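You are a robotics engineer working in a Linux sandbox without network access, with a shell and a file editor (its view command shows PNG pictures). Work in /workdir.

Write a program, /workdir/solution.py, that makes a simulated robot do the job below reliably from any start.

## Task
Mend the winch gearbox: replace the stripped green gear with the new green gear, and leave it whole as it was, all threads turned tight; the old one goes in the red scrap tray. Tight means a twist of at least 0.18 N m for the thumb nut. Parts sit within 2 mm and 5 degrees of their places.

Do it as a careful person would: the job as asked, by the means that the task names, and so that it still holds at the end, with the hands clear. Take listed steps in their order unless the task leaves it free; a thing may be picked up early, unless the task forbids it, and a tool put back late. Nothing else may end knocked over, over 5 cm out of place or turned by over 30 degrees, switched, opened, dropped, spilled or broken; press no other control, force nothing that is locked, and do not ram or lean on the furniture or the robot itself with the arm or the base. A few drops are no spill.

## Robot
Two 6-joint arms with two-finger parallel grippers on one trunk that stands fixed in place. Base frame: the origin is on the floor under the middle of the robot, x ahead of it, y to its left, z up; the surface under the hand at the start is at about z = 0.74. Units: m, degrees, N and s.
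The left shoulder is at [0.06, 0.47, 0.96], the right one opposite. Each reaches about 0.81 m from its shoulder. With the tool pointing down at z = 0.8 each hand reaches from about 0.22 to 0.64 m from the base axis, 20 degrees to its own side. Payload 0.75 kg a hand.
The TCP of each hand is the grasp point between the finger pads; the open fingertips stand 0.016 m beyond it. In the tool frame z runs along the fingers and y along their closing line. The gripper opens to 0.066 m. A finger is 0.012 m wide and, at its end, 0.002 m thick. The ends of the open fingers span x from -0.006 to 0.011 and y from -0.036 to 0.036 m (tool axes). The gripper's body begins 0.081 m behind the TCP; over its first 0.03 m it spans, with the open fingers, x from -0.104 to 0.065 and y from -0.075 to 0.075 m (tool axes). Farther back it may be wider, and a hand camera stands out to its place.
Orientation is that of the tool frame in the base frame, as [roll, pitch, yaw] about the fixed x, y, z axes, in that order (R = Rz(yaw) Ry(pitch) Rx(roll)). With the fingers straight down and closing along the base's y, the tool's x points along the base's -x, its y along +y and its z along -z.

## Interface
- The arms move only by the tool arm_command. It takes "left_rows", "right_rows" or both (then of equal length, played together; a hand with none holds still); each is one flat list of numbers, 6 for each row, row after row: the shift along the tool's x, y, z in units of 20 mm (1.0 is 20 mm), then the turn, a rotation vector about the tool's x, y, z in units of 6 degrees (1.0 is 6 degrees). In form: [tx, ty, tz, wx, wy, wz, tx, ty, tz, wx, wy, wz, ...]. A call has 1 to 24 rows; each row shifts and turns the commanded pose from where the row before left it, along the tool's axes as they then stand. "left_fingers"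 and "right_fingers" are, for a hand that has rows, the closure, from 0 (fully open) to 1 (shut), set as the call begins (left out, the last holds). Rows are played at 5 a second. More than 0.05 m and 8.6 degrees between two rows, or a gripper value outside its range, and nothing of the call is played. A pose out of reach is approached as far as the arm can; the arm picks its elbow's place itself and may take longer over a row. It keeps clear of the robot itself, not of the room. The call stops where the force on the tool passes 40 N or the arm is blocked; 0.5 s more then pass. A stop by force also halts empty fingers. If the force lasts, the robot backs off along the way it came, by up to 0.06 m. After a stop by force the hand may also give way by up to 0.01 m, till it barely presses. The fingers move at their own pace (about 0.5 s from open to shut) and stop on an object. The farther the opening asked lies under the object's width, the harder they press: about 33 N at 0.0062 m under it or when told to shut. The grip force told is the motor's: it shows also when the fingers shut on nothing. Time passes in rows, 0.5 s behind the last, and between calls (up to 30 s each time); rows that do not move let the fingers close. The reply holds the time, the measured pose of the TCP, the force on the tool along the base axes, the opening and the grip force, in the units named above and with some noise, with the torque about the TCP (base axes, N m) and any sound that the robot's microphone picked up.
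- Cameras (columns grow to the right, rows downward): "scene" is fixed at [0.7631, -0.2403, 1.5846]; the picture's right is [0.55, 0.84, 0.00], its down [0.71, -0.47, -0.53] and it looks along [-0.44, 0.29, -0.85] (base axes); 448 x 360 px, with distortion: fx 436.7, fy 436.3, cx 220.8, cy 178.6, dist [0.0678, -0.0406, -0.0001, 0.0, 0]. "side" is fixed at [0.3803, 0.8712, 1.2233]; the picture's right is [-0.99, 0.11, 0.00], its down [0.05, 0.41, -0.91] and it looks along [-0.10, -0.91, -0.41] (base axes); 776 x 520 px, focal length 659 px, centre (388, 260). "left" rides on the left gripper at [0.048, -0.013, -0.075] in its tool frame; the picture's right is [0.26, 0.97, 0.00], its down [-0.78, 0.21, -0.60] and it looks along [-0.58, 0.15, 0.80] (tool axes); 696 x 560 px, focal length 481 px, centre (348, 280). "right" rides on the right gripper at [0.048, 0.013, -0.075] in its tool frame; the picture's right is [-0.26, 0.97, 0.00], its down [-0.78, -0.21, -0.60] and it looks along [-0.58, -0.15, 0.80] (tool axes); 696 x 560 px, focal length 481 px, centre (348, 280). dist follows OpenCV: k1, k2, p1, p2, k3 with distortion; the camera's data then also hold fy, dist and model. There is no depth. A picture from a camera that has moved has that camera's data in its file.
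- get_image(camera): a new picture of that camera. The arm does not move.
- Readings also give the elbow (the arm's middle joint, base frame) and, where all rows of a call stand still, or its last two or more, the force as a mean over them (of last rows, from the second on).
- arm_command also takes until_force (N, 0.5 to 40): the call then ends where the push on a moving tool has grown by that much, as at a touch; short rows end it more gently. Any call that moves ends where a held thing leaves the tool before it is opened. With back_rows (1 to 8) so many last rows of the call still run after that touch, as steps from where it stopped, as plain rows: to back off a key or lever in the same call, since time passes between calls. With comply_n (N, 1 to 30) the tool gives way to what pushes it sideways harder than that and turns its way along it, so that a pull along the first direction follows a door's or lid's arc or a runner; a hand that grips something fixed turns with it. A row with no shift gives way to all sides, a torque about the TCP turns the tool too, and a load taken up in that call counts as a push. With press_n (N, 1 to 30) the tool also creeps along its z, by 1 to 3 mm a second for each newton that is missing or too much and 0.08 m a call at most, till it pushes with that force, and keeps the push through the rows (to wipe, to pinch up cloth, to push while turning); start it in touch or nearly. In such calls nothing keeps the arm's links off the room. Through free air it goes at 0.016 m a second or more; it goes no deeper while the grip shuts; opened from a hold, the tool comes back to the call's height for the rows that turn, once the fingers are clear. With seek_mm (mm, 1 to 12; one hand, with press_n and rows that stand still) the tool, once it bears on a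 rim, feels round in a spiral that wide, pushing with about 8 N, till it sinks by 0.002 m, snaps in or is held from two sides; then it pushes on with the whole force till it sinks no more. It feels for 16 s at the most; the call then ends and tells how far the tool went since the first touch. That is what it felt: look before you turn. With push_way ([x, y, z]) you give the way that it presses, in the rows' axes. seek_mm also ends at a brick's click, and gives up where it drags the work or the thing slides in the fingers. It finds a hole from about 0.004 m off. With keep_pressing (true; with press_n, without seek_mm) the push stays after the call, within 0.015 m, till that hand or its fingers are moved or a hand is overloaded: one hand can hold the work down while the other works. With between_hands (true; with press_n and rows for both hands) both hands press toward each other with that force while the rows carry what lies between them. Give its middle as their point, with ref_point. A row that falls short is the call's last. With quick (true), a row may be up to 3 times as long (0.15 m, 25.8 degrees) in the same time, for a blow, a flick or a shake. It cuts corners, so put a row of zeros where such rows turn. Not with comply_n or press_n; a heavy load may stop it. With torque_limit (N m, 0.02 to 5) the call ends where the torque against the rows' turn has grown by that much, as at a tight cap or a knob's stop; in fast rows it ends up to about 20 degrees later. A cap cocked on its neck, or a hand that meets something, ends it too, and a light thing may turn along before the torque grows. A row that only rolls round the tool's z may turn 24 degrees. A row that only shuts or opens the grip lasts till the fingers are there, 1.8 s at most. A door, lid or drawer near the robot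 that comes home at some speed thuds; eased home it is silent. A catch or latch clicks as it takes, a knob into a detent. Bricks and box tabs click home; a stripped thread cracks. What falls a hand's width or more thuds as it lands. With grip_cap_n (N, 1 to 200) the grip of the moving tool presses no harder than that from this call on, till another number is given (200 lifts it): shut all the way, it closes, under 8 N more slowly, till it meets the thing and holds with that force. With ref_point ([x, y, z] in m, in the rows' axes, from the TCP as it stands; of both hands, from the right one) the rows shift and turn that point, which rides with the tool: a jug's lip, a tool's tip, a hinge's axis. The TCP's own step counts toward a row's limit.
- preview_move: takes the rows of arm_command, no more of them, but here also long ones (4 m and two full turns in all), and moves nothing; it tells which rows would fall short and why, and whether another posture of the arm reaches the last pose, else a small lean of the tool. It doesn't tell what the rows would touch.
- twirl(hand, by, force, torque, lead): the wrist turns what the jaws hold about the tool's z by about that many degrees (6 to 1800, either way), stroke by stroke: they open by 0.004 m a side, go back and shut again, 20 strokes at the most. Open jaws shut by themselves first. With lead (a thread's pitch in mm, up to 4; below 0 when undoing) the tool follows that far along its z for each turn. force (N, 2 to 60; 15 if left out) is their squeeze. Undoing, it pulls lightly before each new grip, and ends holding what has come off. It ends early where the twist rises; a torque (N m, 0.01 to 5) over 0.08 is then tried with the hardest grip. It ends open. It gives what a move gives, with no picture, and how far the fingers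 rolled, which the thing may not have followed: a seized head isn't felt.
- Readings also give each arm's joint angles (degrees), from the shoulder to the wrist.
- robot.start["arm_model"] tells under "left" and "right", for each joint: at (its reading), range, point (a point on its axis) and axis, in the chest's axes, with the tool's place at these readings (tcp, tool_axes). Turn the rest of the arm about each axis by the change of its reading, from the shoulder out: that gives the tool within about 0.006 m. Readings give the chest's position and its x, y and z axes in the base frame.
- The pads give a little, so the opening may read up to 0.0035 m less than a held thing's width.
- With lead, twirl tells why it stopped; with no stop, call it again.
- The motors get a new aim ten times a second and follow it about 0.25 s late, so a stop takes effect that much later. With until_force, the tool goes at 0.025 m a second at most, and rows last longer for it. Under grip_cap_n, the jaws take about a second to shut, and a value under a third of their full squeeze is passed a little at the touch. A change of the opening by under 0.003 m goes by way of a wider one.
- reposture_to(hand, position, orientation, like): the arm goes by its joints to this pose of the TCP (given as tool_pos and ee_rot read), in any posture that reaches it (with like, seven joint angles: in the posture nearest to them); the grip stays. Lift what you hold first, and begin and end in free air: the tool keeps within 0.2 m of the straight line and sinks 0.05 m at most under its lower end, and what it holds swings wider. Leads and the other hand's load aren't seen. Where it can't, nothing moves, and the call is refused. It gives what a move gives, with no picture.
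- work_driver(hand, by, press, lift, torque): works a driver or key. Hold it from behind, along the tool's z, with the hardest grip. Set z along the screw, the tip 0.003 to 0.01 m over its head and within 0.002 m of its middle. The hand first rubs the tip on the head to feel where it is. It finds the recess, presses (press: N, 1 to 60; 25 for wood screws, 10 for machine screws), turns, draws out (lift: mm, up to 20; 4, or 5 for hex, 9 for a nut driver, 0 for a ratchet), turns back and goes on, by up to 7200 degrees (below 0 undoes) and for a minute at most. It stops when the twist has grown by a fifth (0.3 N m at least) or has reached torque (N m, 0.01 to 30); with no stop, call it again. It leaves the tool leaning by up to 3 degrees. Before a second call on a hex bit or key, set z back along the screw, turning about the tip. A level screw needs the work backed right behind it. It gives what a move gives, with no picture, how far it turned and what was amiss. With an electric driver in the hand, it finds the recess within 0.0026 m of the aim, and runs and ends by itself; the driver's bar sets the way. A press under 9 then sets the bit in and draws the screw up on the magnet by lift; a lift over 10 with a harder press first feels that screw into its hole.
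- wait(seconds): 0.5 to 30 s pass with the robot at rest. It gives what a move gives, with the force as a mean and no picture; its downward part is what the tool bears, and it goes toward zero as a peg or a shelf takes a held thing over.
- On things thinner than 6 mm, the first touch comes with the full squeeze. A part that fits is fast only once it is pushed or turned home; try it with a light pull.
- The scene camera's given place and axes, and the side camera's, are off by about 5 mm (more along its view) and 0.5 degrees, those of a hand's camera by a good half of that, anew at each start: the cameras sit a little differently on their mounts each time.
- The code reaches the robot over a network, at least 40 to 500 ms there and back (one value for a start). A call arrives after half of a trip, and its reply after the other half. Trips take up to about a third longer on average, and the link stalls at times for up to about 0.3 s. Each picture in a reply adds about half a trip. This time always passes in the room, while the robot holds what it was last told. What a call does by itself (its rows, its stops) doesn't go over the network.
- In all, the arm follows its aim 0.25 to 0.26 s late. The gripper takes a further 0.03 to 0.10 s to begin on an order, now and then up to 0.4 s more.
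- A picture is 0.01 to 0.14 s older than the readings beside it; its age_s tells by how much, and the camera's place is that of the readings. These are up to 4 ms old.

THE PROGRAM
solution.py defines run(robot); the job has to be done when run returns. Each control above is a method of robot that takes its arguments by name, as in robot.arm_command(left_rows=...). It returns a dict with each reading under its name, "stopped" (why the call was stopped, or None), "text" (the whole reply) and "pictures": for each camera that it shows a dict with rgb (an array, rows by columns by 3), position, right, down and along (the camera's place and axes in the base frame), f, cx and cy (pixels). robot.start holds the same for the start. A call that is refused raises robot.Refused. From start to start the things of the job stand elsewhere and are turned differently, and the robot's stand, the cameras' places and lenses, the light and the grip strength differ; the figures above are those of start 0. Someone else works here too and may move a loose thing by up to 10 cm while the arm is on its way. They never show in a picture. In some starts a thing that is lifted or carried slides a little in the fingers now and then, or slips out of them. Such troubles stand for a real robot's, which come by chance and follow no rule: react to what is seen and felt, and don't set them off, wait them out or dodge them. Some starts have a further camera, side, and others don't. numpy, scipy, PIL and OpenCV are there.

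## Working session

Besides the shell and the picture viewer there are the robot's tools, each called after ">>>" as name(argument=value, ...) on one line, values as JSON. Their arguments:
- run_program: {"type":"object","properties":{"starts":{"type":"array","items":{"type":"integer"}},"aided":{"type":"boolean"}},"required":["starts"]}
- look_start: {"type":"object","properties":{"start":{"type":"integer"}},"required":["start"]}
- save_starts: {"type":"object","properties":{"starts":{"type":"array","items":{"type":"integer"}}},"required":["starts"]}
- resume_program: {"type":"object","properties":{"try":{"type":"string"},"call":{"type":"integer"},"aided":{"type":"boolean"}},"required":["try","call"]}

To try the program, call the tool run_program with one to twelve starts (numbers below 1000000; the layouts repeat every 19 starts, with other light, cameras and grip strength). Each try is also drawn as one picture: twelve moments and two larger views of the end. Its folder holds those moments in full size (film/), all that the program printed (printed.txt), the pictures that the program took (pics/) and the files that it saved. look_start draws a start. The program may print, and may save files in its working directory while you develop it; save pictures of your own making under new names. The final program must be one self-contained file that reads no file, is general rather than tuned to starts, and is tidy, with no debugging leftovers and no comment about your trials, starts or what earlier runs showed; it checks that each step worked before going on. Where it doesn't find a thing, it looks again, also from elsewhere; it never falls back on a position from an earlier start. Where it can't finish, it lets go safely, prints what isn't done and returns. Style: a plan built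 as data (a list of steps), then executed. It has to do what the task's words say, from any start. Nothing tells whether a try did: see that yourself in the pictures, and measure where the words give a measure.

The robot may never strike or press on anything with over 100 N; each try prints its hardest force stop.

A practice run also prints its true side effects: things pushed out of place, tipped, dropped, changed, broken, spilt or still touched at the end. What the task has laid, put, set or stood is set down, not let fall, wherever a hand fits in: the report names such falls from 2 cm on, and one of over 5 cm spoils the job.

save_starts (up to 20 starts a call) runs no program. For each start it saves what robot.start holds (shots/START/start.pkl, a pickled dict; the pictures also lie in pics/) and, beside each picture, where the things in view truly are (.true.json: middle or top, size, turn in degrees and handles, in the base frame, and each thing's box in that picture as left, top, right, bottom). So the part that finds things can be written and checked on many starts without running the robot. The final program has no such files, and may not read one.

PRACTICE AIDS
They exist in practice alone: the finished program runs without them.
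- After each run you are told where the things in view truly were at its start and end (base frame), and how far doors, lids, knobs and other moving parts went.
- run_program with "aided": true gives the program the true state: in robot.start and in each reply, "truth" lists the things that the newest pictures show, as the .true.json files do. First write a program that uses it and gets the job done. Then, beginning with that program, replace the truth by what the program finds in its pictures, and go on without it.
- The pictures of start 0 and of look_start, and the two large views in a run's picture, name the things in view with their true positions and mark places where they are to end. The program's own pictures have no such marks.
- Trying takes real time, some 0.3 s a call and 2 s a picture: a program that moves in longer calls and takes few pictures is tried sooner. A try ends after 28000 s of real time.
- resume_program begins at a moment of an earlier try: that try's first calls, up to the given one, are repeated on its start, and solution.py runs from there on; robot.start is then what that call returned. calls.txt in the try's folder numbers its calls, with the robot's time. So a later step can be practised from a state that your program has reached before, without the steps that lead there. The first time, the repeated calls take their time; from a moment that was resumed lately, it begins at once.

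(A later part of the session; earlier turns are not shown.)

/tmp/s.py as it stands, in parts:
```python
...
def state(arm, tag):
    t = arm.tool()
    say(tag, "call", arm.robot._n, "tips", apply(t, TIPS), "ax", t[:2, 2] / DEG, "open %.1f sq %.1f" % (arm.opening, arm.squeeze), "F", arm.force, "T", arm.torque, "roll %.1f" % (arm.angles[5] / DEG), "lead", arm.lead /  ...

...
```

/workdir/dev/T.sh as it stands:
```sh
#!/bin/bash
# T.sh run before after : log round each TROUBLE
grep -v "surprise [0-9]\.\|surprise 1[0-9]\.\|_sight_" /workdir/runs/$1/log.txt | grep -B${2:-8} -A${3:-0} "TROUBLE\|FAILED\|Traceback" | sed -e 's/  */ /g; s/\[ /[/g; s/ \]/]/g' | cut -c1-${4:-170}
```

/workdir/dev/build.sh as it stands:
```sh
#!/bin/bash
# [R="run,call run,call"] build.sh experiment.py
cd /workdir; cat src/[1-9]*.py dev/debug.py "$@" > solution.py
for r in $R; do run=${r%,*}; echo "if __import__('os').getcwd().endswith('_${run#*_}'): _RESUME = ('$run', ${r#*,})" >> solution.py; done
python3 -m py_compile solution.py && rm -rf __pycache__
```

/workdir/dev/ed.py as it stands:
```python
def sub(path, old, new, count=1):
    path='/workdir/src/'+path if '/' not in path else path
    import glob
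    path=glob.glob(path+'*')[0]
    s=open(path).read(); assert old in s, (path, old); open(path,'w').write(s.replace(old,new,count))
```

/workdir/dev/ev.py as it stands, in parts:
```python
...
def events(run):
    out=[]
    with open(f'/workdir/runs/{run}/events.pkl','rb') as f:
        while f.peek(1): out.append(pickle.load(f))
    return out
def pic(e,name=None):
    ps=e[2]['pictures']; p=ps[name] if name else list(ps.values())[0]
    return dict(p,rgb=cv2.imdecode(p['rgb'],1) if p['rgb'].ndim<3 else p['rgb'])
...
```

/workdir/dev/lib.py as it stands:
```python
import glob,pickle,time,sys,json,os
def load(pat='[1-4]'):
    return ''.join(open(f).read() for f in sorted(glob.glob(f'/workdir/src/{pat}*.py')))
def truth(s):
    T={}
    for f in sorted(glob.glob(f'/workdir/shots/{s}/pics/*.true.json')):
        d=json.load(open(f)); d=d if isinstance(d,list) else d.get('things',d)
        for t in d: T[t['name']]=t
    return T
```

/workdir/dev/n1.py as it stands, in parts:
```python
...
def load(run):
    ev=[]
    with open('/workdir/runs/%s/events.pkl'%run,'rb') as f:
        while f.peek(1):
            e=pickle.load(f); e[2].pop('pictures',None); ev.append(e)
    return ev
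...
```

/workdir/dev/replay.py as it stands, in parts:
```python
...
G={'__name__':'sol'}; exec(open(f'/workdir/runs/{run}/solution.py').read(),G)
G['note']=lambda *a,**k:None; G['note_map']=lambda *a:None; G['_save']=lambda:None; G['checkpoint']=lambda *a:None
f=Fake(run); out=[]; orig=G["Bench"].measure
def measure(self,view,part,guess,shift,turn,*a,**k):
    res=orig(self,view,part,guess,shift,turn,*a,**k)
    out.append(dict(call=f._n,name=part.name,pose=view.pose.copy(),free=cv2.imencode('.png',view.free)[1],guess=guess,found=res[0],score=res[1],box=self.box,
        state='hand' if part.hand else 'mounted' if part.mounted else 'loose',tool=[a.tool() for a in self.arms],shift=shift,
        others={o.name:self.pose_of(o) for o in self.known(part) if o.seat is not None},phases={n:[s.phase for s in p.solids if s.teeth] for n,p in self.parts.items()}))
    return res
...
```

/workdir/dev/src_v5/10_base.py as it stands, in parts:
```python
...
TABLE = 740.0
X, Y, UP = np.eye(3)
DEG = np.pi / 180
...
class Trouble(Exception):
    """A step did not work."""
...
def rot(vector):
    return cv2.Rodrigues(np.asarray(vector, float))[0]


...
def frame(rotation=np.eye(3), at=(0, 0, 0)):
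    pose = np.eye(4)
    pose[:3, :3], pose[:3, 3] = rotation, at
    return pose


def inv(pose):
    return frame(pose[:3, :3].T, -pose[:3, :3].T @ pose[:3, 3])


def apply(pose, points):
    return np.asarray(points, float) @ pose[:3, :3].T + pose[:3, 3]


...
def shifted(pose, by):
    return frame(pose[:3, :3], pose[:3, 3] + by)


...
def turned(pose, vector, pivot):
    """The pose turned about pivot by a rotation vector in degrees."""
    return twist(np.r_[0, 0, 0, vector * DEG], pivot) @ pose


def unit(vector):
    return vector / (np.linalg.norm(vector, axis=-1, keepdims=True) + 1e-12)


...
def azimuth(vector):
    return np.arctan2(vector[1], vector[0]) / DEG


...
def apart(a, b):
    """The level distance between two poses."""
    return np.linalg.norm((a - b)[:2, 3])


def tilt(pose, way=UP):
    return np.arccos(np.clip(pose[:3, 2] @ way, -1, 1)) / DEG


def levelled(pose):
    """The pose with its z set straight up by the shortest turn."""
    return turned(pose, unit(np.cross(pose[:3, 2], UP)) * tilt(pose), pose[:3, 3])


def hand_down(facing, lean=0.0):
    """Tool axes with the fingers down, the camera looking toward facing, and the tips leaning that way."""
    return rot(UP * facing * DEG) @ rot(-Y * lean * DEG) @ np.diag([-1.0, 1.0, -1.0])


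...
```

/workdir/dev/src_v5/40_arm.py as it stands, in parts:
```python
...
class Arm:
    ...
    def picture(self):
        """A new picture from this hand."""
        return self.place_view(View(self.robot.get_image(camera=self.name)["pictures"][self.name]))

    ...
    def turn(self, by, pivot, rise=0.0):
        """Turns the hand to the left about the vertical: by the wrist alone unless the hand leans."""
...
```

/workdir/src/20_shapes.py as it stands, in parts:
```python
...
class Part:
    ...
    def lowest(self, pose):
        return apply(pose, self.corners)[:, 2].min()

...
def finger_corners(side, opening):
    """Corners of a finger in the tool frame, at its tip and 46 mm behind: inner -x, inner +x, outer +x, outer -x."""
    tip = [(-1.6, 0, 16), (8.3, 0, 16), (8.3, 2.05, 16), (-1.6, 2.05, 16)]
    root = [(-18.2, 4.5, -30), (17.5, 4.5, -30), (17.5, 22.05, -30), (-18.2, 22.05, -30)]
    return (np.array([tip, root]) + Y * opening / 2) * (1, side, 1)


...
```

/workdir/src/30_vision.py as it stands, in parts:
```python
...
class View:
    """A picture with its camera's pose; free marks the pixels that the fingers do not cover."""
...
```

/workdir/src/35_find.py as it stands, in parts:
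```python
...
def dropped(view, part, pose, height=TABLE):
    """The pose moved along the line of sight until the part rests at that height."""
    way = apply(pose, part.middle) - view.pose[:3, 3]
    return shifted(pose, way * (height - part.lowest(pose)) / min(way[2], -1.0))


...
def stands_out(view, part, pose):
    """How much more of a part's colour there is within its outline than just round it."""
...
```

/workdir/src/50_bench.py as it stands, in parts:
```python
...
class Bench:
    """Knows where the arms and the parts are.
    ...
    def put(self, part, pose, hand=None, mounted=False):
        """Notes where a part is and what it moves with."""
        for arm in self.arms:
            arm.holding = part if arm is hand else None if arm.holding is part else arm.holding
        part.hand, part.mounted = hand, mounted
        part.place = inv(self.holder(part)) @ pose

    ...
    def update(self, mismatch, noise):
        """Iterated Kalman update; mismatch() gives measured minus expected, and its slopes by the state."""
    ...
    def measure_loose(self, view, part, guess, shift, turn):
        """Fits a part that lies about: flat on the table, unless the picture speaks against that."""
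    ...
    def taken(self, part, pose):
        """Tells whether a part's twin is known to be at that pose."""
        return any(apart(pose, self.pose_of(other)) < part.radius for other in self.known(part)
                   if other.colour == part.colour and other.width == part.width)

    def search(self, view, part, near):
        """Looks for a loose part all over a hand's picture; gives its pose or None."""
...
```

View /workdir/dev/m.png

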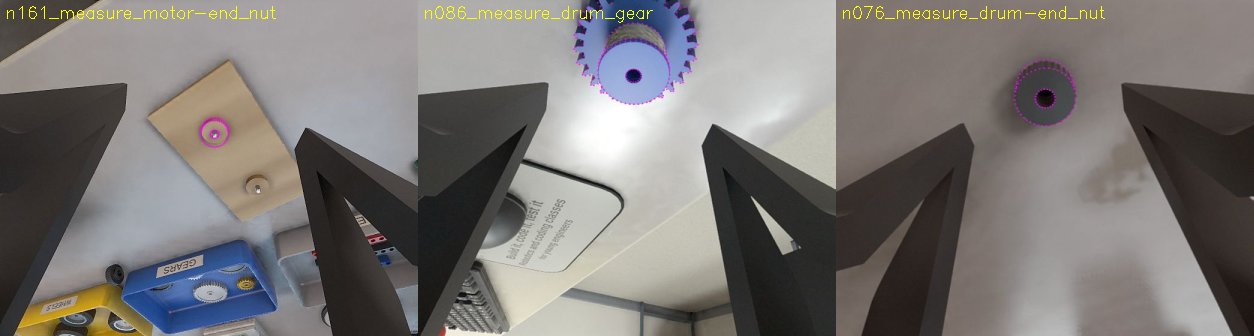

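```bash
cd /workdir && python - <<'E'
import sys; sys.path.insert(0,'dev')
from ed import sub
sub('50','''        for poses in places + [[near]] * (near is part.place):
            pose = max((self.measure_loose(view, part, pose, shift, 10) for pose in poses
                        for shift in ((1.5, 6) if part.toothed else (6,))), key=itemgetter(1))[0]
''','''        for poses in places + [[near]] * (near is part.place):
            pose = max((self.measure_loose(view, part, pose, shift, 10) for pose in poses
                        for shift in ((1.5, 6) if part.toothed else (6,))),
                       key=lambda found: found[1] * (1 if tilt(found[0]) < 50 else 0.95))[0]
''')
sub('50','''            if score > (0.29 if part.toothed or part is self.tray else 0.34) and not self.taken(part, pose):
                return pose
''','''            shows = not part.topples or apart(pose, self.box) < 120 or stands_out(view, part, pose) > 0.25
            if score > (0.29 if part.toothed or part is self.tray else 0.34) and shows and not self.taken(part, pose):
                return pose
''')
sub('50','''        if tilt(pose) < 4 and pose[2, 3] < TABLE + 5 if part.toothed else tilt(pose) < 50:
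            flat = self.measure(view, part, dropped(view, part, levelled(pose)), (2, 2, 1.5), (0.5, 0.5, 2))
''','''        lean = 90 - abs(90 - tilt(pose))
        if lean < 4 and part.lowest(pose) < TABLE + 5 if part.toothed else lean < 50:
            flat = self.measure(view, part, dropped(view, part, levelled(pose)), (2, 2, 1.5), (0.5, 0.5, 2))
''')
sub('10','''    """The pose with its z set straight up by the shortest turn."""
    return turned(pose, unit(np.cross(pose[:3, 2], UP)) * tilt(pose), pose[:3, 3])
''','''    """The pose with its z set straight up or down by the shortest turn."""
    way = UP if pose[2, 2] > 0 else -UP
    return turned(pose, unit(np.cross(pose[:3, 2], way)) * tilt(pose, way), pose[:3, 3])
''')
E
grep -n "levelled" src/*.py | cut -c1-140
sed -i 's/state=.hand. if part.hand/near=part.place, state="hand" if part.hand/' dev/replay.py
(python dev/replay.py 030_start100 | tail -1) & (python dev/replay.py 030_start104 | tail -1); wait
```

```text
src/10_base.py:101:def levelled(pose):
src/50_bench.py:169:            flat = self.measure(view, part, dropped(view, part, levelled(pose)), (2, 2, 1.5), (0.5, 0.5, 2))
src/70_work.py:191:            self.set_down(part, shifted(levelled(self.tray.place), UP * (TABLE + 4 - self.tray.place[2, 3])))
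030_start100 112 582 20
030_start104 174 391 33
```

```bash
cd /workdir && sed -i "s/G\['_save'\]=lambda:None;/G['_save']=lambda:None; G['tr']=lambda *a:None;/" dev/replay.py
(python dev/replay.py 030_start100 | tail -1) & (python dev/replay.py 030_start104 | tail -1); wait
cat > dev/s8.py <<'E'
"""search() on recorded pictures of loose round parts; compares with truth"""
from ev import *
G={'say':say,'note':note}; exec(load('[1-5]'),G); globals().update({k:v for k,v in G.items() if not k.startswith('__')})
for run in sys.argv[2:]:
    E=events(run); first={}
    class R: start=E[0][2]
    b=Bench(R)
    for m in pickle.load(open(f'/tmp/rp/{run}.pkl','rb')):
        if m['state']=='loose' and sys.argv[1] in m['name'] and E[m['call']][0]=='get_image': first.setdefault((m['call'],m['name']),m)
    for m in first.values():
        v=View(pic(E[m['call']])); v.pose=m['pose']; v.free=cv2.imdecode(m['free'],0)
        b.state[34:]=*m['box'][:2,3],azimuth(m['box'][:3,0])*DEG
        for n,p in b.parts.items():
            if p.seat is not None: p.mounted=False; p.place=m['others'].get(n)
        part=b.parts[m['name']]; part.place=m.get('near',m['guess']); log=[]
        ml=b.measure_loose
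        def spy(*a): r=Bench.measure_loose(b,*a); log.append('%d:%.2f'%(tilt(r[0]),r[1])); return r
        b.measure_loose=spy
        pose=b.search(v,part,part.place)
        T=[t for t in E[m['call']][2].get('truth',[]) if 'centre' in t and any(w in t['name'] for w in ('nut','green g','blue dr','stripped'))]
        if pose is None: print(run,m['call'],m['name'],'NONE',log); continue
        c=apply(pose,part.middle); t=min(T,key=lambda t:np.linalg.norm(1000*np.array(t['centre'])-c))
        eye=inv(pose)@v.pose
        print('BAD ' if abs(tilt(pose)-t['tilt'])>25 else '',run,m['call'],m['name'][:9],'tilt %d true %d off %d d %d ang %d'%(tilt(pose),t['tilt'],np.linalg.norm(1000*np.array(t['centre'])-c),np.linalg.norm(eye[:3,3]),np.degrees(np.arctan2(np.linalg.norm(eye[:2,3]),abs(eye[2,3])))),*log[:7])
E
python dev/s8.py nut 030_start100 030_start104 | cut -c1-150
```

```text
030_start100 570 582 211
030_start104 389 391 356
 030_start100 118 drum-end  tilt 89 true 90 off 3 d 249 ang 69 0:0.32 89:0.73 179:0.29 89:0.73
BAD  030_start100 184 motor-end tilt 0 true 180 off 4 d 288 ang 32 2:0.61 93:0.37 179:0.56 0:0.43
BAD  030_start100 346 motor-end tilt 3 true 180 off 3 d 279 ang 33 2:0.61 92:0.35 179:0.59 3:0.59
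 030_start100 348 motor-end tilt 179 true 180 off 5 d 128 ang 22 0:0.37 179:0.53 179:0.53
 030_start100 457 motor-end tilt 179 true 180 off 4 d 132 ang 20 0:0.41 179:0.56 179:0.56
BAD  030_start100 459 motor-end tilt 2 true 180 off 3 d 280 ang 32 2:0.61 90:0.33 179:0.58 2:0.59
 030_start100 461 motor-end tilt 179 true 180 off 4 d 128 ang 22 0:0.42 179:0.55 179:0.55
 030_start100 514 motor-end tilt 179 true 180 off 4 d 129 ang 18 0:0.41 179:0.56 179:0.56
BAD  030_start100 516 motor-end tilt 3 true 180 off 3 d 280 ang 33 2:0.61 92:0.37 179:0.59 3:0.59
 030_start100 518 motor-end tilt 179 true 180 off 5 d 129 ang 23 0:0.43 179:0.57 179:0.57
 030_start100 548 motor-end tilt 179 true 180 off 4 d 131 ang 19 0:0.42 179:0.56 179:0.56
BAD  030_start100 550 motor-end tilt 2 true 180 off 3 d 279 ang 33 2:0.61 90:0.34 179:0.59 2:0.59
 030_start100 552 motor-end tilt 179 true 180 off 4 d 128 ang 22 0:0.40 179:0.54 179:0.55
 030_start104 111 drum-end  tilt 0 true 0 off 6 d 143 ang 20 0:0.59 179:0.33 0:0.59
 030_start104 180 motor-end tilt 179 true 180 off 5 d 260 ang 27 0:0.43 179:0.61 179:0.61
```

```bash
cd /workdir && python - <<'E'
import sys; sys.path.insert(0,'dev')
from ed import sub
sub('50','''            pose = max((self.measure_loose(view, part, pose, shift, 10) for pose in poses
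                        for shift in ((1.5, 6) if part.toothed else (6,))),
                       key=lambda found: found[1] * (1 if tilt(found[0]) < 50 else 0.95))[0]
''','''            pose = self.likeliest(near, [self.measure_loose(view, part, pose, shift, 10) for pose in poses
                                         for shift in ((1.5, 6) if part.toothed else (6,))])[0]
''')
sub('50','''    def search(self, view, part, near):
''','''    def likeliest(self, before, found):
        """The best of these pairs of pose and score; that a part has turned over must show clearly."""
        return max(found, key=lambda pair: pair[1] * (0.85 if tilt(pair[0], before[:3, 2]) > 120 else 1))

    def search(self, view, part, near):
''')
sub('50','''        tools = [frame(hand_down(*option), apply(part.place, part.middle)) @ frame(at=(-3, 0, -11)) for option in options]
''','''        tools = [frame(hand_down(*how), apply(part.place, part.middle)) @ frame(at=(-3, 0, -11)) for how in options]
        tips = finger_corners(1, 0)[0]
        tools = [shifted(tool, UP * max(TABLE + 2 - apply(tool, tips)[:, 2].min(), 0)) for tool in tools]
''')
sub('70','''                pose, score = self.measure_loose(arm.picture(), part, part.place, 4, 4)
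                if score < 0.25 or apart(pose, part.place) > 25:
                    raise Trouble(f"the {part.name} is no longer where it was")
                self.put(part, pose)
''','''                self.check_place(part, arm.picture())
''')
sub('60','''    def check_hold(self, part, view):
''','''    def check_place(self, part, view):
        """Measures from close by how a loose part lies, and which way up."""
        before = part.place
        poses = [before] + [before @ frame(rot(X * np.pi), UP * part.height)] * (180 in part.topples)
        pose, score = self.likeliest(before, [self.measure_loose(view, part, pose, 4, 4) for pose in poses])
        if score < 0.25 or apart(pose, before) > 25:
            raise Trouble(f"the {part.name} is no longer where it was")
        self.put(part, pose)
        if tilt(pose, before[:3, 2]) > 120:
            raise Trouble(f"the {part.name} lies the other way up")

    def check_hold(self, part, view):
''')
E
python dev/s8.py "" 029_start10 029_start6 | cut -c1-150 | awk '{print}' | head -70
```

```text
 029_start10 38 scrap tra tilt 0 true 0 off 192 d 284 ang 31 0:0.44 0:0.44
 029_start10 42 new gear tilt 6 true 7 off 20 d 287 ang 27 6:0.42 6:0.42 6:0.42
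 029_start10 110 drum-end  tilt 0 true 0 off 3 d 140 ang 17 0:0.58 179:0.37 0:0.58
 029_start10 174 motor-end tilt 0 true 0 off 2 d 144 ang 21 0:0.64 179:0.34 0:0.64
 029_start10 192 bridge ba tilt 0 true 0 off 124 d 136 ang 24 0:0.59 0:0.59
 029_start10 213 drum gear tilt 0 true 0 off 7 d 148 ang 28 0:0.58 0:0.58 122:0.11 122:0.14 0:0.58
 029_start10 217 scrap tra tilt 0 true 0 off 175 d 281 ang 29 0:0.43 0:0.43
 029_start10 231 scrap tra tilt 0 true 1 off 60 d 170 ang 37 0:0.33 0:0.37
 029_start10 238 stripped  tilt 0 true 0 off 15 d 145 ang 33 23:0.14 0:0.35 131:0.12 131:0.16 0:0.48
 029_start10 240 scrap tra tilt 0 true 0 off 11 d 281 ang 30 0:0.44 0:0.44
 029_start10 242 stripped  tilt 0 true 0 off 16 d 277 ang 31 7:0.31 0:0.41 131:0.20 132:0.19 0:0.52
 029_start10 245 new gear tilt 6 true 7 off 18 d 277 ang 25 6:0.42 6:0.42 128:0.21 129:0.21 6:0.43
 029_start10 248 new gear tilt 8 true 7 off 11 d 149 ang 28 8:0.54 8:0.54 8:0.54
 029_start10 272 drum gear tilt 0 true 0 off 8 d 283 ang 31 0:0.49 0:0.49 0:0.50
 029_start10 275 drum gear tilt 0 true 0 off 8 d 146 ang 30 0:0.54 0:0.54 0:0.54
 029_start10 304 bridge ba tilt 0 true 0 off 122 d 282 ang 30 0:0.62 0:0.62
 029_start10 306 bridge ba tilt 0 true 0 off 122 d 135 ang 24 0:0.60 0:0.60
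 029_start10 328 motor-end tilt 0 true 0 off 2 d 282 ang 30 0:0.74 179:0.46 0:0.74
 029_start10 330 motor-end tilt 0 true 0 off 2 d 141 ang 21 0:0.63 179:0.34 0:0.63
 029_start10 342 motor-end tilt 0 true 0 off 1 d 266 ang 23 0:0.72 179:0.46 0:0.71
 029_start10 344 motor-end tilt 0 true 0 off 2 d 140 ang 21 0:0.65 179:0.35 0:0.65
 029_start10 414 drum-end  tilt 0 true 0 off 2 d 278 ang 30 0:0.67 179:0.46 0:0.67
 029_start10 416 drum-end  tilt 0 true 0 off 3 d 138 ang 21 0:0.59 179:0.38 0:0.59
 029_start10 448 drum-end  tilt 0 true 0 off 3 d 139 ang 17 0:0.58 179:0.37 0:0.57
 029_start10 450 drum-end  tilt 0 true 0 off 1 d 278 ang 30 0:0.73 179:0.48 0:0.73
 029_start10 452 drum-end  tilt 0 true 0 off 3 d 137 ang 21 0:0.60 179:0.38 0:0.60
 029_start10 484 drum-end  tilt 0 true 0 off 3 d 140 ang 14 0:0.57 179:0.36 0:0.57
 029_start10 486 drum-end  tilt 0 true 0 off 1 d 278 ang 30 0:0.68 179:0.47 0:0.68
 029_start10 488 drum-end  tilt 0 true 0 off 3 d 136 ang 22 0:0.60 179:0.38 0:0.60
 029_start10 524 drum-end  tilt 0 true 0 off 3 d 140 ang 15 0:0.56 179:0.38 0:0.56
 029_start10 526 drum-end  tilt 0 true 0 off 1 d 276 ang 30 0:0.63 179:0.46 0:0.64
 029_start10 528 drum-end  tilt 0 true 0 off 2 d 138 ang 22 0:0.60 179:0.40 0:0.60
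 029_start6 39 scrap tra tilt 0 true 0 off 160 d 303 ang 35 0:0.42 0:0.42
 029_start6 43 new gear tilt 0 true 0 off 12 d 285 ang 33 0:0.38 0:0.39 0:0.38
 029_start6 106 drum-end  tilt 0 true 0 off 1 d 143 ang 22 0:0.55 91:0.19 179:0.34 0:0.55
 029_start6 176 motor-end tilt 0 true 0 off 7 d 142 ang 22 0:0.58 0:0.58
 029_start6 198 bridge ba tilt 0 true 0 off 133 d 138 ang 23 0:0.64 0:0.64
 029_start6 217 drum gear tilt 0 true 0 off 9 d 150 ang 22 0:0.48 0:0.48 0:0.48
 029_start6 219 scrap tra tilt 1 true 0 off 210 d 284 ang 30 1:0.45 1:0.45
 029_start6 232 scrap tra tilt 0 true 1 off 49 d 170 ang 17 0:0.34 0:0.34
 029_start6 239 stripped  tilt 0 true 0 off 13 d 158 ang 19 0:0.37 22:0.18 0:0.46
 029_start6 241 scrap tra tilt 1 true 0 off 8 d 282 ang 30 1:0.42 1:0.42
 029_start6 243 stripped  tilt 1 true 0 off 9 d 273 ang 33 6:0.22 1:0.27 1:0.34
 029_start6 246 new gear tilt 0 true 0 off 13 d 284 ang 31 0:0.42 0:0.43 0:0.42
 029_start6 248 new gear tilt 0 true 0 off 14 d 151 ang 27 0:0.46 0:0.46 0:0.47
 029_start6 273 drum gear tilt 0 true 0 off 8 d 282 ang 31 0:0.37 0:0.37 0:0.37
 029_start6 275 drum gear tilt 0 true 0 off 9 d 151 ang 21 0:0.49 0:0.49 0:0.49
 029_start6 297 bridge ba tilt 0 true 0 off 135 d 281 ang 31 0:0.52 0:0.52
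 029_start6 299 bridge ba tilt 0 true 0 off 136 d 137 ang 24 0:0.66 0:0.66
 029_start6 322 motor-end tilt 0 true 0 off 7 d 283 ang 30 0:0.64 179:0.40 0:0.64
 029_start6 324 motor-end tilt 0 true 0 off 7 d 140 ang 20 0:0.57 179:0.29 0:0.57
 029_start6 393 drum-end  tilt 0 true 0 off 3 d 282 ang 30 0:0.53 179:0.42 0:0.54
 029_start6 395 drum-end  tilt 0 true 0 off 1 d 141 ang 22 0:0.55 179:0.34 0:0.55
```

```bash
cd /workdir && grep -c "likeliest\|stands_out\|check_place" src/*.py && dev/build.sh dev/e3.py && echo built; dev/T.sh 030_start34 12 2 150 | cut -c1-150
```

```text
src/10_base.py:0
src/20_shapes.py:0
src/30_vision.py:1
src/35_find.py:1
src/40_arm.py:0
src/50_bench.py:3
src/60_look.py:3
src/70_work.py:1
src/90_plan.py:0
built
 rise 0.54 seen -0.33 miss [5.32 -2.34 -1.07]
 shut 26.3 F [3.4 -3.3 -0.6]
 turned -15 rise 0.49 T [0.45 0.04 0.44] roll T -0.21 F [11.7 -19.4 -0.2]
 turned -5 rise 0.47 T [0.26 0.12 0.4] roll T -0.26 F [7.7 -13.8 0.1]
 turned -5 rise 0.45 T [0.46 0.15 0.44] roll T -0.23 F [8.5 -14.3 0.5]
 turned -5 rise 0.43 T [0.37 0.15 0.41] roll T -0.25 F [11.1 -16.9 -0.9]
 turned -5 rise 0.42 T [0.42 0.15 0.43] roll T -0.26 F [11.4 -16.6 -0.4]
 turned -5 rise 0.40 T [0.56 0.07 0.47] roll T -0.23 F [11. -16.1 0.]
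 turned -5 rise 0.38 T [0.58 0.08 0.51] roll T -0.28 F [10.9 -15.1 0.2]
 turned -5 rise 0.36 T [0.46 0.16 0.42] roll T -0.28 F [10.6 -14.6 -0.3]
 turned -5 rise 0.35 T [0.19 -0.01 0.39] roll T -0.29 F [3.6 -6.9 0.3]
 released [-0.05 -0.01 -0.18]
TROUBLE screw on the motor-end nut the gearbox is no longer where it was | call 655
find gearbox 1.0619331002235413
n250_measure_motor-end_nut call 669 score 0.43 n 92 [-0.18 0.25 -0.09] [0.05 -0.03 0.]
--
 turned -5 rise 0.22 T [0.5 0.11 0.41] roll T -0.20 F [9.9 -15.2 -0.7]
 turned -5 rise 0.21 T [0.44 0.14 0.36] roll T -0.20 F [11.6 -15.7 0.9]
 turned -5 rise 0.19 T [0.45 0.19 0.39] roll T -0.25 F [10.2 -13.5 -0.3]
 turned -5 rise 0.17 T [0.53 0.11 0.47] roll T -0.29 F [9. -13.2 0.8]
 turned -5 rise 0.16 T [0.45 0.12 0.44] roll T -0.30 F [7.8 -12.9 -0.1]
 turned -5 rise 0.14 T [-0.1 -0.31 0.12] roll T -0.03 F [-14.3 14.4 3.8]
 turned -5 rise 0.12 T [-0.06 -0.32 0.19] roll T -0.08 F [-14.4 14. 4.5]
 turned -5 rise 0.10 T [-0.04 -0.27 0.25] roll T -0.14 F [-15.3 14.8 3.9]
 turned -5 rise 0.09 T [-0.06 -0.31 0.12] roll T -0.01 F [-14.1 15.1 4.4]
 turned -5 rise 0.07 T [-0.06 -0.39 -0.07] roll T 0.20 F [-15.6 15.7 4.7]
 turned -5 rise 0.05 T [-0.01 -0.45 0.02] roll T 0.15 F [-14.9 14.6 2.9]
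 call 686 arm_command {} -> stopped in row 3 (left hand): the held thing left the tool; the commanded pose is now the measured one ['clock: 1233.6', '
TROUBLE screw on the motor-end nut the left hand was stopped as it turned | call 686
n254_measure_motor-end_nut call 696 score 0.46 n 92 [-0.16 0.3 0.32] [0.04 -0.16 -0.]
 rise 0.05 seen +0.32 miss [0.58 -0.53 1.73]
```

```bash
cd /workdir && grep -B6 -A3 "\-> [a-z]" runs/030_start105/log.txt | grep -v "surprise" | sed -e 's/  */ /g' | cut -c1-210 | head -30; grep -h "\-> [a-zA-Z]" runs/0{28,29,30}_*/log.txt | grep -v "> None" | sed -e 's/.*->//' | cut -c1-60 | sed 's/[0-9.]\+/N/g' | sort | uniq -c
```

```text
n280_measure_drum-end_nut call 460 score 0.43 n 69 [-0.02 -0.01 0.04] [-0.11 0.17 0.01]
 in hand [ 0.67 -0.08 20.82] [ 0.36 0.01 -57.29] open 26.6 rel [ 0.7 0.7 10.02] tilt [ 1.15 -1.56] yaw -92.0
 aimed True rel [0.08 0.18 9.01] tilt [ 1.24 -1.28] yaw -92.1
 touched rel [-0.86 -0.4 6.39] tilt [ 1.17 -1.1 ] yaw -92.0 F [-15.7 -15.2 6.3]
 circled rel [-0.82 -0.36 6.17] tilt [ 1.12 -1.02] yaw -92.1 F [ 8.8 9. 11.4]
 turned -310 rise 6.02 T [-0.09 -0.22 -0.03] roll T 0.02 F [-6.9 -7.3 3.1]
 call 465 arm_command {} -> stopped in row 6 (right hand): the force on the tool passed its limit at 40 N (the readings are from after the stop); the commanded pose is now the measured one ['clock: 816.4', 'sto
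 lifted 0.0 F [-2.3 -1.8 -0.4]
n281_box_rise_right call 466 score 0.57 n 195 [-0.26 -0.06 -0.45] [-0.16 0.31 0.16]
 released [1.01 0.03 3.88]
      7  stopped in row N (left hand): it sank and bears again, or i
      7  stopped in row N (left hand): the force on the tool passed
      1  stopped in row N (left hand): the held thing left the tool
      8  stopped in row N (left hand): the held thing left the tool;
     12  stopped in row N (right hand): it sank and bears again, or 
     11  stopped in row N (right hand): the force on the tool passed
      2  stopped in row N (right hand): the held thing left the too
```

```bash
cd /workdir && for r in runs/0{28,29,30}_*; do grep -v "surprise\|^n[0-9]" $r/log.txt | grep -B1 -A1 "force on the tool passed" | sed -e 's/  */ /g; s/\[ /[/g; s/arm_command .*stopped in row/row/; s/: the force.*//' | cut -c1-60 | tr '\n' '|' | sed "s/|--|/\n/g" | sed "s#^#${r#runs/} #"; echo; done | grep -v "^$" | cut -c1-190
```

```text
028_start28 take drum-end nut right lean 0 roll 31 [343.98 -555.11 728.2| call 481 row 3 (right hand)|TROUBLE screw on the drum-end nut the right hand was stopped|
028_start8 take bridge bar right lean 0 roll 6 [386.91 -503.59 739.64] | call 330 row 1 (right hand)|TROUBLE fit the bridge bar the right hand was stopped | call
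028_start8 take bridge bar right lean 0 roll 6 [386. -503.31 741.33] ti| call 342 row 3 (right hand)|TROUBLE fit the bridge bar the right hand was stopped | call
028_start8 take bridge bar right lean 0 roll 6 [386.19 -503.59 740.88] | call 354 row 3 (right hand)|TROUBLE fit the bridge bar the right hand was stopped | call
028_start8 TROUBLE fit the bridge bar the fingers do not get round the | call 394 row 1 (right hand)|choice bridge bar right cost 11.8
028_start8 take bridge bar right lean 0 roll 6 [386.2 -503.3 740.96] ti| call 405 row 3 (right hand)|TROUBLE fit the bridge bar the right hand was stopped | call
028_start8  not there [-2.45 -1.21 -5.31] F [-11.2 2.6 32.1]| call 431 row 3 (right hand)|TROUBLE fit the bridge bar the right hand was stopped | call
028_start8  not there [-3.68 -0.24 -6.91] F [-10.2 1.9 35.3]| call 446 row 2 (right hand)|TROUBLE fit the bridge bar the right hand was stopped | call
028_start8 take bridge bar right lean 0 roll 6 [386.02 -503.09 741.63] | call 458 row 3 (right hand)|TROUBLE fit the bridge bar the right hand was stopped | call|
029_start10  in hand [-0.22 0.23 19.65] [-0.47 -1. -57.29] open 26.5 rel| call 499 row 2 (right hand)|TROUBLE screw on the drum-end nut the right hand was stopped|
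029_start35 take bridge bar left lean 24 roll -77 [358.67 92.38 740.27] | call 344 row 24 (left hand)|TROUBLE fit the bridge bar the left hand was stopped | call 
029_start35 take bridge bar left lean 27 roll -77 [357.21 92.16 740.25] | call 349 row 24 (left hand)|TROUBLE fit the bridge bar the left hand was stopped | call 
029_start35 take bridge bar left lean 27 roll -77 [357.07 92.12 740.25] | call 354 row 24 (left hand)|TROUBLE fit the bridge bar the left hand was stopped | call 
029_start35 take bridge bar left lean 27 roll -77 [357.43 92.3 740.24] t| call 359 row 24 (left hand)|TROUBLE fit the bridge bar the left hand was stopped | call 
029_start35 take bridge bar left lean 27 roll -77 [357.38 92.19 740.22] | call 364 row 24 (left hand)|TROUBLE fit the bridge bar the left hand was stopped | call 
029_start35 take bridge bar left lean 27 roll -77 [357.56 92.59 740.24] | call 369 row 24 (left hand)|TROUBLE fit the bridge bar the left hand was stopped | call 
029_start35 take bridge bar left lean 27 roll -77 [357.03 91.23 740.24] | call 374 row 24 (left hand)|TROUBLE fit the bridge bar the left hand was stopped | call |
030_start105  turned -310 rise 6.02 T [-0.09 -0.22 -0.03] roll T 0.02 F [| call 465 row 6 (right hand)| lifted 0.0 F [-2.3 -1.8 -0.4]|
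```

```bash
cd /workdir && grep -n "" runs/030_start34/log.txt | sed -n '/CHECKPOINT.*screw on the motor/,/CHECKPOINT.*screw on the drum/p' | grep -v "_sight_\|surprise [0-9]\." | sed -e 's/  */ /g; s/\[ /[/g' | cut -c1-120 | tail -62 | grep -v "turned -5"; grep -A3 "released \[-0.05 -0.01 -0.18" runs/030_start34/log.txt | cut -c1-140
```

```text
594: turned -15 rise 0.55 T [-0.11 -0.45 0.18] roll T 0.04 F [-15.6 13.8 3.4]
595: turned -2 rise 0.54 T [-0.03 -0.27 0.21] roll T -0.07 F [-15.4 13.9 3.6]
596: released [3.75 4.33 0.98]
599:n244_measure_motor-end_nut call 637 score 0.38 n 93 [-0.12 0.2 -0.33] [-0. 0. 0.]
600: rise 0.54 seen -0.33 miss [5.32 -2.34 -1.07]
601: shut 26.3 F [3.4 -3.3 -0.6]
602: turned -15 rise 0.49 T [0.45 0.04 0.44] roll T -0.21 F [11.7 -19.4 -0.2]
611: released [-0.05 -0.01 -0.18]
614:TROUBLE screw on the motor-end nut the gearbox is no longer where it was | call 655
615:find gearbox 1.0619331002235413
622:n250_measure_motor-end_nut call 669 score 0.43 n 92 [-0.18 0.25 -0.09] [0.05 -0.03 0. ]
623: rise 0.35 seen -0.09 miss [0.81 0.13 -0.48]
624: shut 26.5 F [14.7 -23.4 0. ]
625: turned -15 rise 0.29 T [0.33 0.04 0.56] roll T -0.36 F [12.7 -19.4 -0.4]
640: call 686 arm_command {} -> stopped in row 3 (left hand): the held thing left the tool; the commanded pose is now th
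641:TROUBLE screw on the motor-end nut the left hand was stopped as it turned | call 686
643: surprise 11.5 box [411.56 -65.21] -135.1
648:n254_measure_motor-end_nut call 696 score 0.46 n 92 [-0.16 0.3 0.32] [0.04 -0.16 -0. ]
649: rise 0.05 seen +0.32 miss [0.58 -0.53 1.73]
650: shut 26.5 F [-11.5 17.4 1.7]
651: turned -15 rise -0.00 T [0.4 0.08 0.46] roll T -0.24 F [14.4 -20.8 -1.9]
665: released [0.07 -0.05 -0.02]
668:n256_measure_motor-end_nut call 716 score 0.41 n 93 [-0.47 0.08 0.62] [0.11 -0.12 0. ]
669:n257_measure_motor-end_nut call 716 score 0.38 n 93 [-0.05 -0.04 -0.43] [-0.09 -0.18 0. ]
670: mounted True rel [0.06 0.01 -0.04] tilt [0.24 -0.18] yaw 0.0
671: truth gearbox 410 -72 786 y-137 t0; green g 397 -84 800 y-95 t0; blue dr 370 -108 804 y-140 t0; bridge 410 -72 822 
672:CHECKPOINT 716 step 11 screw on the drum-end nut clock 1273 cpu 54
      released [-0.05 -0.01 -0.18]
n245_sight_left call 655 score 0.59 n 19 [-0.13 -0.18  0.07] [-0.03  0.02  0.09]
n246_sight_left call 655 score 0.62 n 18 [-0.44 -0.1   0.12] [-0.01  0.01  0.6 ]
TROUBLE screw on the motor-end nut the gearbox is no longer where it was | call 655
```

```bash
cd /workdir && cat dev/n1.py; python dev/n1.py 030_start34 10 | tail -42 | cut -c1-130
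```

```text
import sys, pickle, numpy as np, re
from scipy.spatial.transform import Rotation
def load(run):
    ev=[]
    with open('/workdir/runs/%s/events.pkl'%run,'rb') as f:
        while f.peek(1):
            e=pickle.load(f); e[2].pop('pictures',None); ev.append(e)
    return ev
def steps(run):
    return {int(m[2]):int(m[1]) for m in re.finditer(r'CHECKPOINT (\d+) step (\d+)', open('/workdir/runs/%s/log.txt'%run).read())}
def nut(r, end):
    T=r.get('truth') or []
    c=[t for t in T if t['name']=='gearbox case']
    if not c: return None
    c=c[0]; a=np.radians(c['yaw']); p=np.array(c['centre'][:2])+end*0.1*np.array([np.cos(a),np.sin(a)])
    n=[t for t in T if t['name']=='thumb nut' and np.linalg.norm(np.array(t['centre'][:2])-p)<0.012]
    return n and ((n[0]['yaw']-c['yaw']+180)%360-180, n[0]['centre'][2]*1000, n[0].get('tilt'))
if __name__=='__main__':
    run=sys.argv[1]; step=int(sys.argv[2]); ev=load(run); S=steps(run); end=-1 if step in(3,10) else 1
    lo,hi=S[step],S.get(step+1,len(ev))
    if len(sys.argv)>3: lo,hi=int(sys.argv[3]),int(sys.argv[4])
    for i in range(lo,hi):
        n,a,r=ev[i]
        if n!='arm_command': continue
        h='left' if 'left_rows' in a else 'right'
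        R=Rotation.from_euler('xyz',r[h+'_ee_rot'],degrees=True).as_matrix()
        if r[h+'_width']<0.03: print(i, nut(r,end), 'w %.1f'%(1000*r[h+'_width']), 'grip',r[h+'_finger_force'], 'hand yaw %.0f'%np.degrees(np.arctan2(R[1,1],R[0,1])), 'Tz', r[h+'_ft_torque'][2], 'roll %.2f'%(np.array(r[h+'_ft_torque'])@R[:,2]), r[h+'_force'])
645 (4.0, 832.0, 0) w 26.5 grip 33.5 hand yaw 74 Tz 0.41 roll -0.24 [11.1, -16.9, -0.9]
646 (3.0, 832.0, 0) w 26.6 grip 32.9 hand yaw 71 Tz 0.43 roll -0.25 [11.4, -16.6, -0.4]
647 (2.0, 832.0, 0) w 26.6 grip 33.5 hand yaw 67 Tz 0.47 roll -0.23 [11.0, -16.1, 0.0]
648 (0.0, 832.0, 0) w 26.8 grip 33.5 hand yaw 64 Tz 0.51 roll -0.27 [10.9, -15.1, 0.2]
649 (-1.0, 832.0, 0) w 26.9 grip 32.8 hand yaw 60 Tz 0.42 roll -0.27 [10.6, -14.6, -0.3]
650 (-1.0, 832.0, 0) w 27.1 grip 32.9 hand yaw 57 Tz 0.39 roll -0.29 [3.6, -6.9, 0.3]
651 (-1.0, 832.0, 0) w 27.1 grip 33.0 hand yaw 57 Tz 0.13 roll -0.15 [0.0, 0.3, -0.3]
670 (-2.0, 832.0, 0) w 26.5 grip 32.8 hand yaw 98 Tz 0.23 roll -0.09 [14.7, -23.4, 0.0]
671 (-2.0, 832.0, 0) w 26.4 grip 33.3 hand yaw 85 Tz 0.56 roll -0.35 [12.7, -19.4, -0.4]
672 (-3.0, 832.0, 0) w 26.3 grip 33.1 hand yaw 82 Tz 0.54 roll -0.28 [11.1, -18.8, -0.4]
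673 (-3.0, 832.0, 0) w 26.5 grip 32.6 hand yaw 79 Tz 0.5 roll -0.24 [10.3, -17.4, 0.2]
674 (-3.0, 832.0, 0) w 26.6 grip 33.1 hand yaw 76 Tz 0.33 roll -0.23 [4.9, -8.4, -0.2]
675 (-4.0, 832.0, 0) w 26.6 grip 32.9 hand yaw 72 Tz 0.41 roll -0.19 [9.9, -15.2, -0.7]
676 (-4.0, 832.0, 0) w 26.5 grip 32.7 hand yaw 68 Tz 0.36 roll -0.19 [11.6, -15.7, 0.9]
677 (-4.0, 832.0, 0) w 26.5 grip 33.4 hand yaw 65 Tz 0.39 roll -0.24 [10.2, -13.5, -0.3]
678 (-4.0, 832.0, 0) w 26.6 grip 33.0 hand yaw 62 Tz 0.47 roll -0.28 [9.0, -13.2, 0.8]
679 (-5.0, 832.0, 0) w 26.6 grip 32.7 hand yaw 59 Tz 0.44 roll -0.30 [7.8, -12.9, -0.1]
680 (-5.0, 832.0, 0) w 26.6 grip 32.7 hand yaw 55 Tz 0.12 roll -0.04 [-14.3, 14.4, 3.8]
681 (-5.0, 832.0, 0) w 26.4 grip 33.1 hand yaw 51 Tz 0.19 roll -0.08 [-14.4, 14.0, 4.5]
682 (-5.0, 832.0, 0) w 26.2 grip 32.8 hand yaw 47 Tz 0.25 roll -0.14 [-15.3, 14.8, 3.9]
683 (-5.0, 832.0, 0) w 26.2 grip 32.5 hand yaw 42 Tz 0.12 roll -0.01 [-14.1, 15.1, 4.4]
684 (-5.0, 832.0, 0) w 25.1 grip 33.3 hand yaw 36 Tz -0.07 roll 0.19 [-15.6, 15.7, 4.7]
685 (-4.0, 832.0, 0) w 24.4 grip 33.0 hand yaw 31 Tz 0.02 roll 0.14 [-14.9, 14.6, 2.9]
686 (-5.0, 832.0, 0) w 0.0 grip 20.7 hand yaw 28 Tz -0.05 roll -0.03 [7.1, -6.6, 0.0]
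687 (-5.0, 832.0, 0) w 12.0 grip 0.0 hand yaw 28 Tz -0.09 roll 0.04 [11.0, -10.9, -0.7]
688 (-5.0, 832.0, 0) w 12.0 grip 0.1 hand yaw 29 Tz 0.05 roll -0.00 [3.8, -4.1, -6.2]
697 (-5.0, 832.0, 0) w 26.5 grip 33.3 hand yaw 99 Tz -0.2 roll -0.05 [-11.5, 17.4, 1.7]
698 (-5.0, 832.0, 0) w 26.3 grip 32.5 hand yaw 85 Tz 0.46 roll -0.23 [14.4, -20.8, -1.9]
699 (-5.0, 832.0, 0) w 26.4 grip 32.5 hand yaw 82 Tz 0.54 roll -0.27 [12.5, -19.3, -1.4]
700 (-6.0, 832.0, 0) w 26.5 grip 33.2 hand yaw 80 Tz 0.64 roll -0.36 [12.0, -18.7, -2.0]
701 (-6.0, 832.0, 0) w 26.6 grip 33.1 hand yaw 77 Tz 0.51 roll -0.26 [11.4, -17.0, -1.5]
702 (-6.0, 832.0, 0) w 26.6 grip 32.8 hand yaw 74 Tz 0.52 roll -0.31 [10.1, -14.2, -1.6]
703 (-9.0, 832.0, 0) w 26.8 grip 33.0 hand yaw 70 Tz 0.3 roll -0.16 [12.9, -17.9, -1.6]
704 (-13.0, 832.0, 0) w 26.8 grip 33.2 hand yaw 66 Tz 0.34 roll -0.07 [7.0, -11.1, -1.2]
705 (-16.0, 832.0, 0) w 26.8 grip 33.2 hand yaw 62 Tz 0.36 roll -0.15 [9.3, -13.4, -0.4]
706 (-17.0, 832.0, 0) w 26.9 grip 33.4 hand yaw 58 Tz 0.37 roll -0.17 [11.9, -15.3, -1.4]
707 (-17.0, 832.0, 0) w 26.9 grip 32.9 hand yaw 54 Tz 0.33 roll -0.17 [9.2, -11.6, -0.9]
708 (-18.0, 832.0, 0) w 26.9 grip 32.9 hand yaw 51 Tz 0.4 roll -0.24 [-10.9, 10.1, 1.9]
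709 (-18.0, 832.0, 0) w 27.1 grip 32.8 hand yaw 48 Tz 0.45 roll -0.30 [-12.3, 11.6, 3.1]
710 (-18.0, 832.0, 0) w 27.4 grip 33.1 hand yaw 45 Tz 0.47 roll -0.28 [-6.9, 5.0, 2.3]
711 (-18.0, 832.0, 0) w 27.5 grip 32.6 hand yaw 42 Tz 0.43 roll -0.22 [-11.8, 10.6, 1.8]
712 (-18.0, 832.0, 0) w 27.4 grip 32.8 hand yaw 42 Tz 0.09 roll -0.15 [3.8, -4.3, 0.5]
```

```bash
cd /workdir && python dev/n1.py 030_start34 10 | sed -e 's/grip [0-9.]* //' | tail -78 | head -37 | cut -c1-110; grep -n "lean 2[0-9]" runs/0{27,28,29,30}_*/log.txt | grep "take.*nut" | cut -d: -f1 | sort | uniq -c; grep truth runs/030_start34/log.txt | sed -n '1p;$p' | cut -c1-260
```

```text
540 (33.0, 836.0, 0) w 26.6 hand yaw 99 Tz 0.2 roll -0.09 [-1.3, 2.4, 4.9]
541 (-77.0, 836.0, 0) w 26.6 hand yaw -10 Tz 0.11 roll 0.03 [-15.7, 12.5, 0.6]
542 (-77.0, 836.0, 0) w 26.6 hand yaw -11 Tz 0.06 roll 0.02 [-7.1, 6.7, -3.7]
549 (-78.0, 836.0, 0) w 26.3 hand yaw 99 Tz 0.11 roll -0.01 [0.2, -1.9, 3.4]
550 (173.0, 835.0, 0) w 26.3 hand yaw -11 Tz 0.13 roll 0.00 [-15.7, 13.3, 1.1]
551 (173.0, 835.0, 0) w 26.3 hand yaw -11 Tz -0.08 roll 0.03 [5.4, -5.8, 0.1]
559 (173.0, 836.0, 0) w 26.3 hand yaw 98 Tz -0.07 roll 0.04 [0.3, -1.8, -1.0]
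560 (62.0, 835.0, 0) w 26.3 hand yaw -12 Tz 0.09 roll 0.12 [-17.1, 15.1, 2.6]
561 (62.0, 835.0, 0) w 26.3 hand yaw -12 Tz -0.02 roll -0.01 [6.8, -5.2, 1.3]
568 (62.0, 835.0, 0) w 26.8 hand yaw 98 Tz 0.17 roll 0.03 [0.5, 0.3, 1.4]
569 (-48.0, 835.0, 0) w 26.8 hand yaw -11 Tz 0.15 roll 0.01 [-19.2, 15.9, 1.3]
570 (-48.0, 835.0, 0) w 26.8 hand yaw -11 Tz 0.01 roll 0.05 [2.6, -1.6, 0.2]
579 (-48.0, 835.0, 0) w 26.8 hand yaw 98 Tz -0.06 roll 0.01 [0.9, -0.7, -0.4]
580 (-157.0, 834.0, 0) w 26.8 hand yaw -11 Tz 0.12 roll 0.01 [-16.5, 14.2, 1.2]
581 (-157.0, 834.0, 0) w 26.8 hand yaw -11 Tz -0.18 roll -0.02 [9.7, -9.5, 1.3]
589 (-156.0, 835.0, 0) w 26.4 hand yaw 99 Tz -0.21 roll 0.01 [-8.6, 14.7, -2.7]
590 (95.0, 834.0, 0) w 26.4 hand yaw -11 Tz 0.1 roll 0.02 [-16.4, 12.8, 1.6]
591 (95.0, 834.0, 0) w 26.4 hand yaw -11 Tz -0.06 roll -0.07 [-5.9, 4.8, 0.9]
599 (96.0, 834.0, 0) w 26.3 hand yaw 99 Tz -0.21 roll -0.11 [-10.4, 15.7, 0.5]
600 (-14.0, 834.0, 0) w 26.3 hand yaw -11 Tz 0.1 roll 0.02 [-16.7, 12.8, 2.3]
601 (-14.0, 834.0, 0) w 26.3 hand yaw -11 Tz -0.16 roll -0.04 [13.2, -9.9, 1.7]
608 (-14.0, 834.0, 0) w 26.4 hand yaw 99 Tz -0.07 roll 0.01 [5.0, -6.1, -1.4]
609 (-123.0, 833.0, 0) w 26.4 hand yaw -10 Tz 0.12 roll 0.03 [-16.3, 13.7, 1.2]
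610 (-123.0, 833.0, 0) w 26.4 hand yaw -11 Tz 0.04 roll -0.05 [-6.1, 6.2, -0.4]
619 (-123.0, 833.0, 0) w 26.6 hand yaw 98 Tz -0.12 roll 0.07 [-7.1, 11.2, -2.5]
620 (128.0, 833.0, 0) w 26.6 hand yaw -11 Tz 0.14 roll -0.05 [-14.8, 12.1, 0.2]
621 (128.0, 833.0, 0) w 26.6 hand yaw -10 Tz -0.16 roll -0.10 [11.9, -10.7, 2.8]
629 (128.0, 833.0, 0) w 26.8 hand yaw 99 Tz -0.13 roll -0.11 [-5.6, 9.2, 2.9]
630 (36.0, 833.0, 0) w 26.8 hand yaw 7 Tz 0.11 roll -0.00 [-12.8, 10.9, 2.9]
631 (21.0, 832.0, 0) w 26.8 hand yaw -8 Tz 0.18 roll 0.03 [-15.6, 13.8, 3.4]
632 (20.0, 832.0, 0) w 26.8 hand yaw -10 Tz 0.21 roll -0.08 [-15.4, 13.9, 3.6]
633 (19.0, 832.0, 0) w 26.8 hand yaw -10 Tz -0.01 roll -0.03 [-1.6, 2.2, 0.2]
641 (18.0, 832.0, 0) w 26.3 hand yaw 98 Tz -0.12 roll 0.05 [3.4, -3.3, -0.6]
642 (6.0, 832.0, 0) w 26.3 hand yaw 85 Tz 0.44 roll -0.20 [11.7, -19.4, -0.2]
643 (4.0, 832.0, 0) w 26.3 hand yaw 81 Tz 0.4 roll -0.26 [7.7, -13.8, 0.1]
644 (4.0, 832.0, 0) w 26.4 hand yaw 78 Tz 0.44 roll -0.22 [8.5, -14.3, 0.5]
645 (4.0, 832.0, 0) w 26.5 hand yaw 74 Tz 0.41 roll -0.24 [11.1, -16.9, -0.9]
      1 runs/027_start15/log.txt
      1 runs/027_start4/log.txt
      1 runs/029_start23/log.txt
      1 runs/029_start34/log.txt
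      1 runs/030_start34/log.txt
    truth gearbox 403 -68 786 y-134 t0; green g 352 88 769 y-83 t10; blue dr 365 -107 804 y-134 t0; bridge  403 -68 822 y-134 t0; thumb n 472 5 832 y-134 t0; thumb n 334 -140 832 y-134 t0; strippe 392 -82 800 y-134 t0; red scr 395 -274 755 y103 t0
    truth gearbox 407 -75 786 y-138 t0; green g 394 -87 800 y-95 t0; blue dr 367 -112 804 y-140 t0; bridge  407 -75 822 y-138 t0; thumb n 481 -7 832 y-155 t0; thumb n 333 -142 832 y133 t0; strippe 398 -279 761 y-153 t0; red scr 395 -274 755 y103 t0
```

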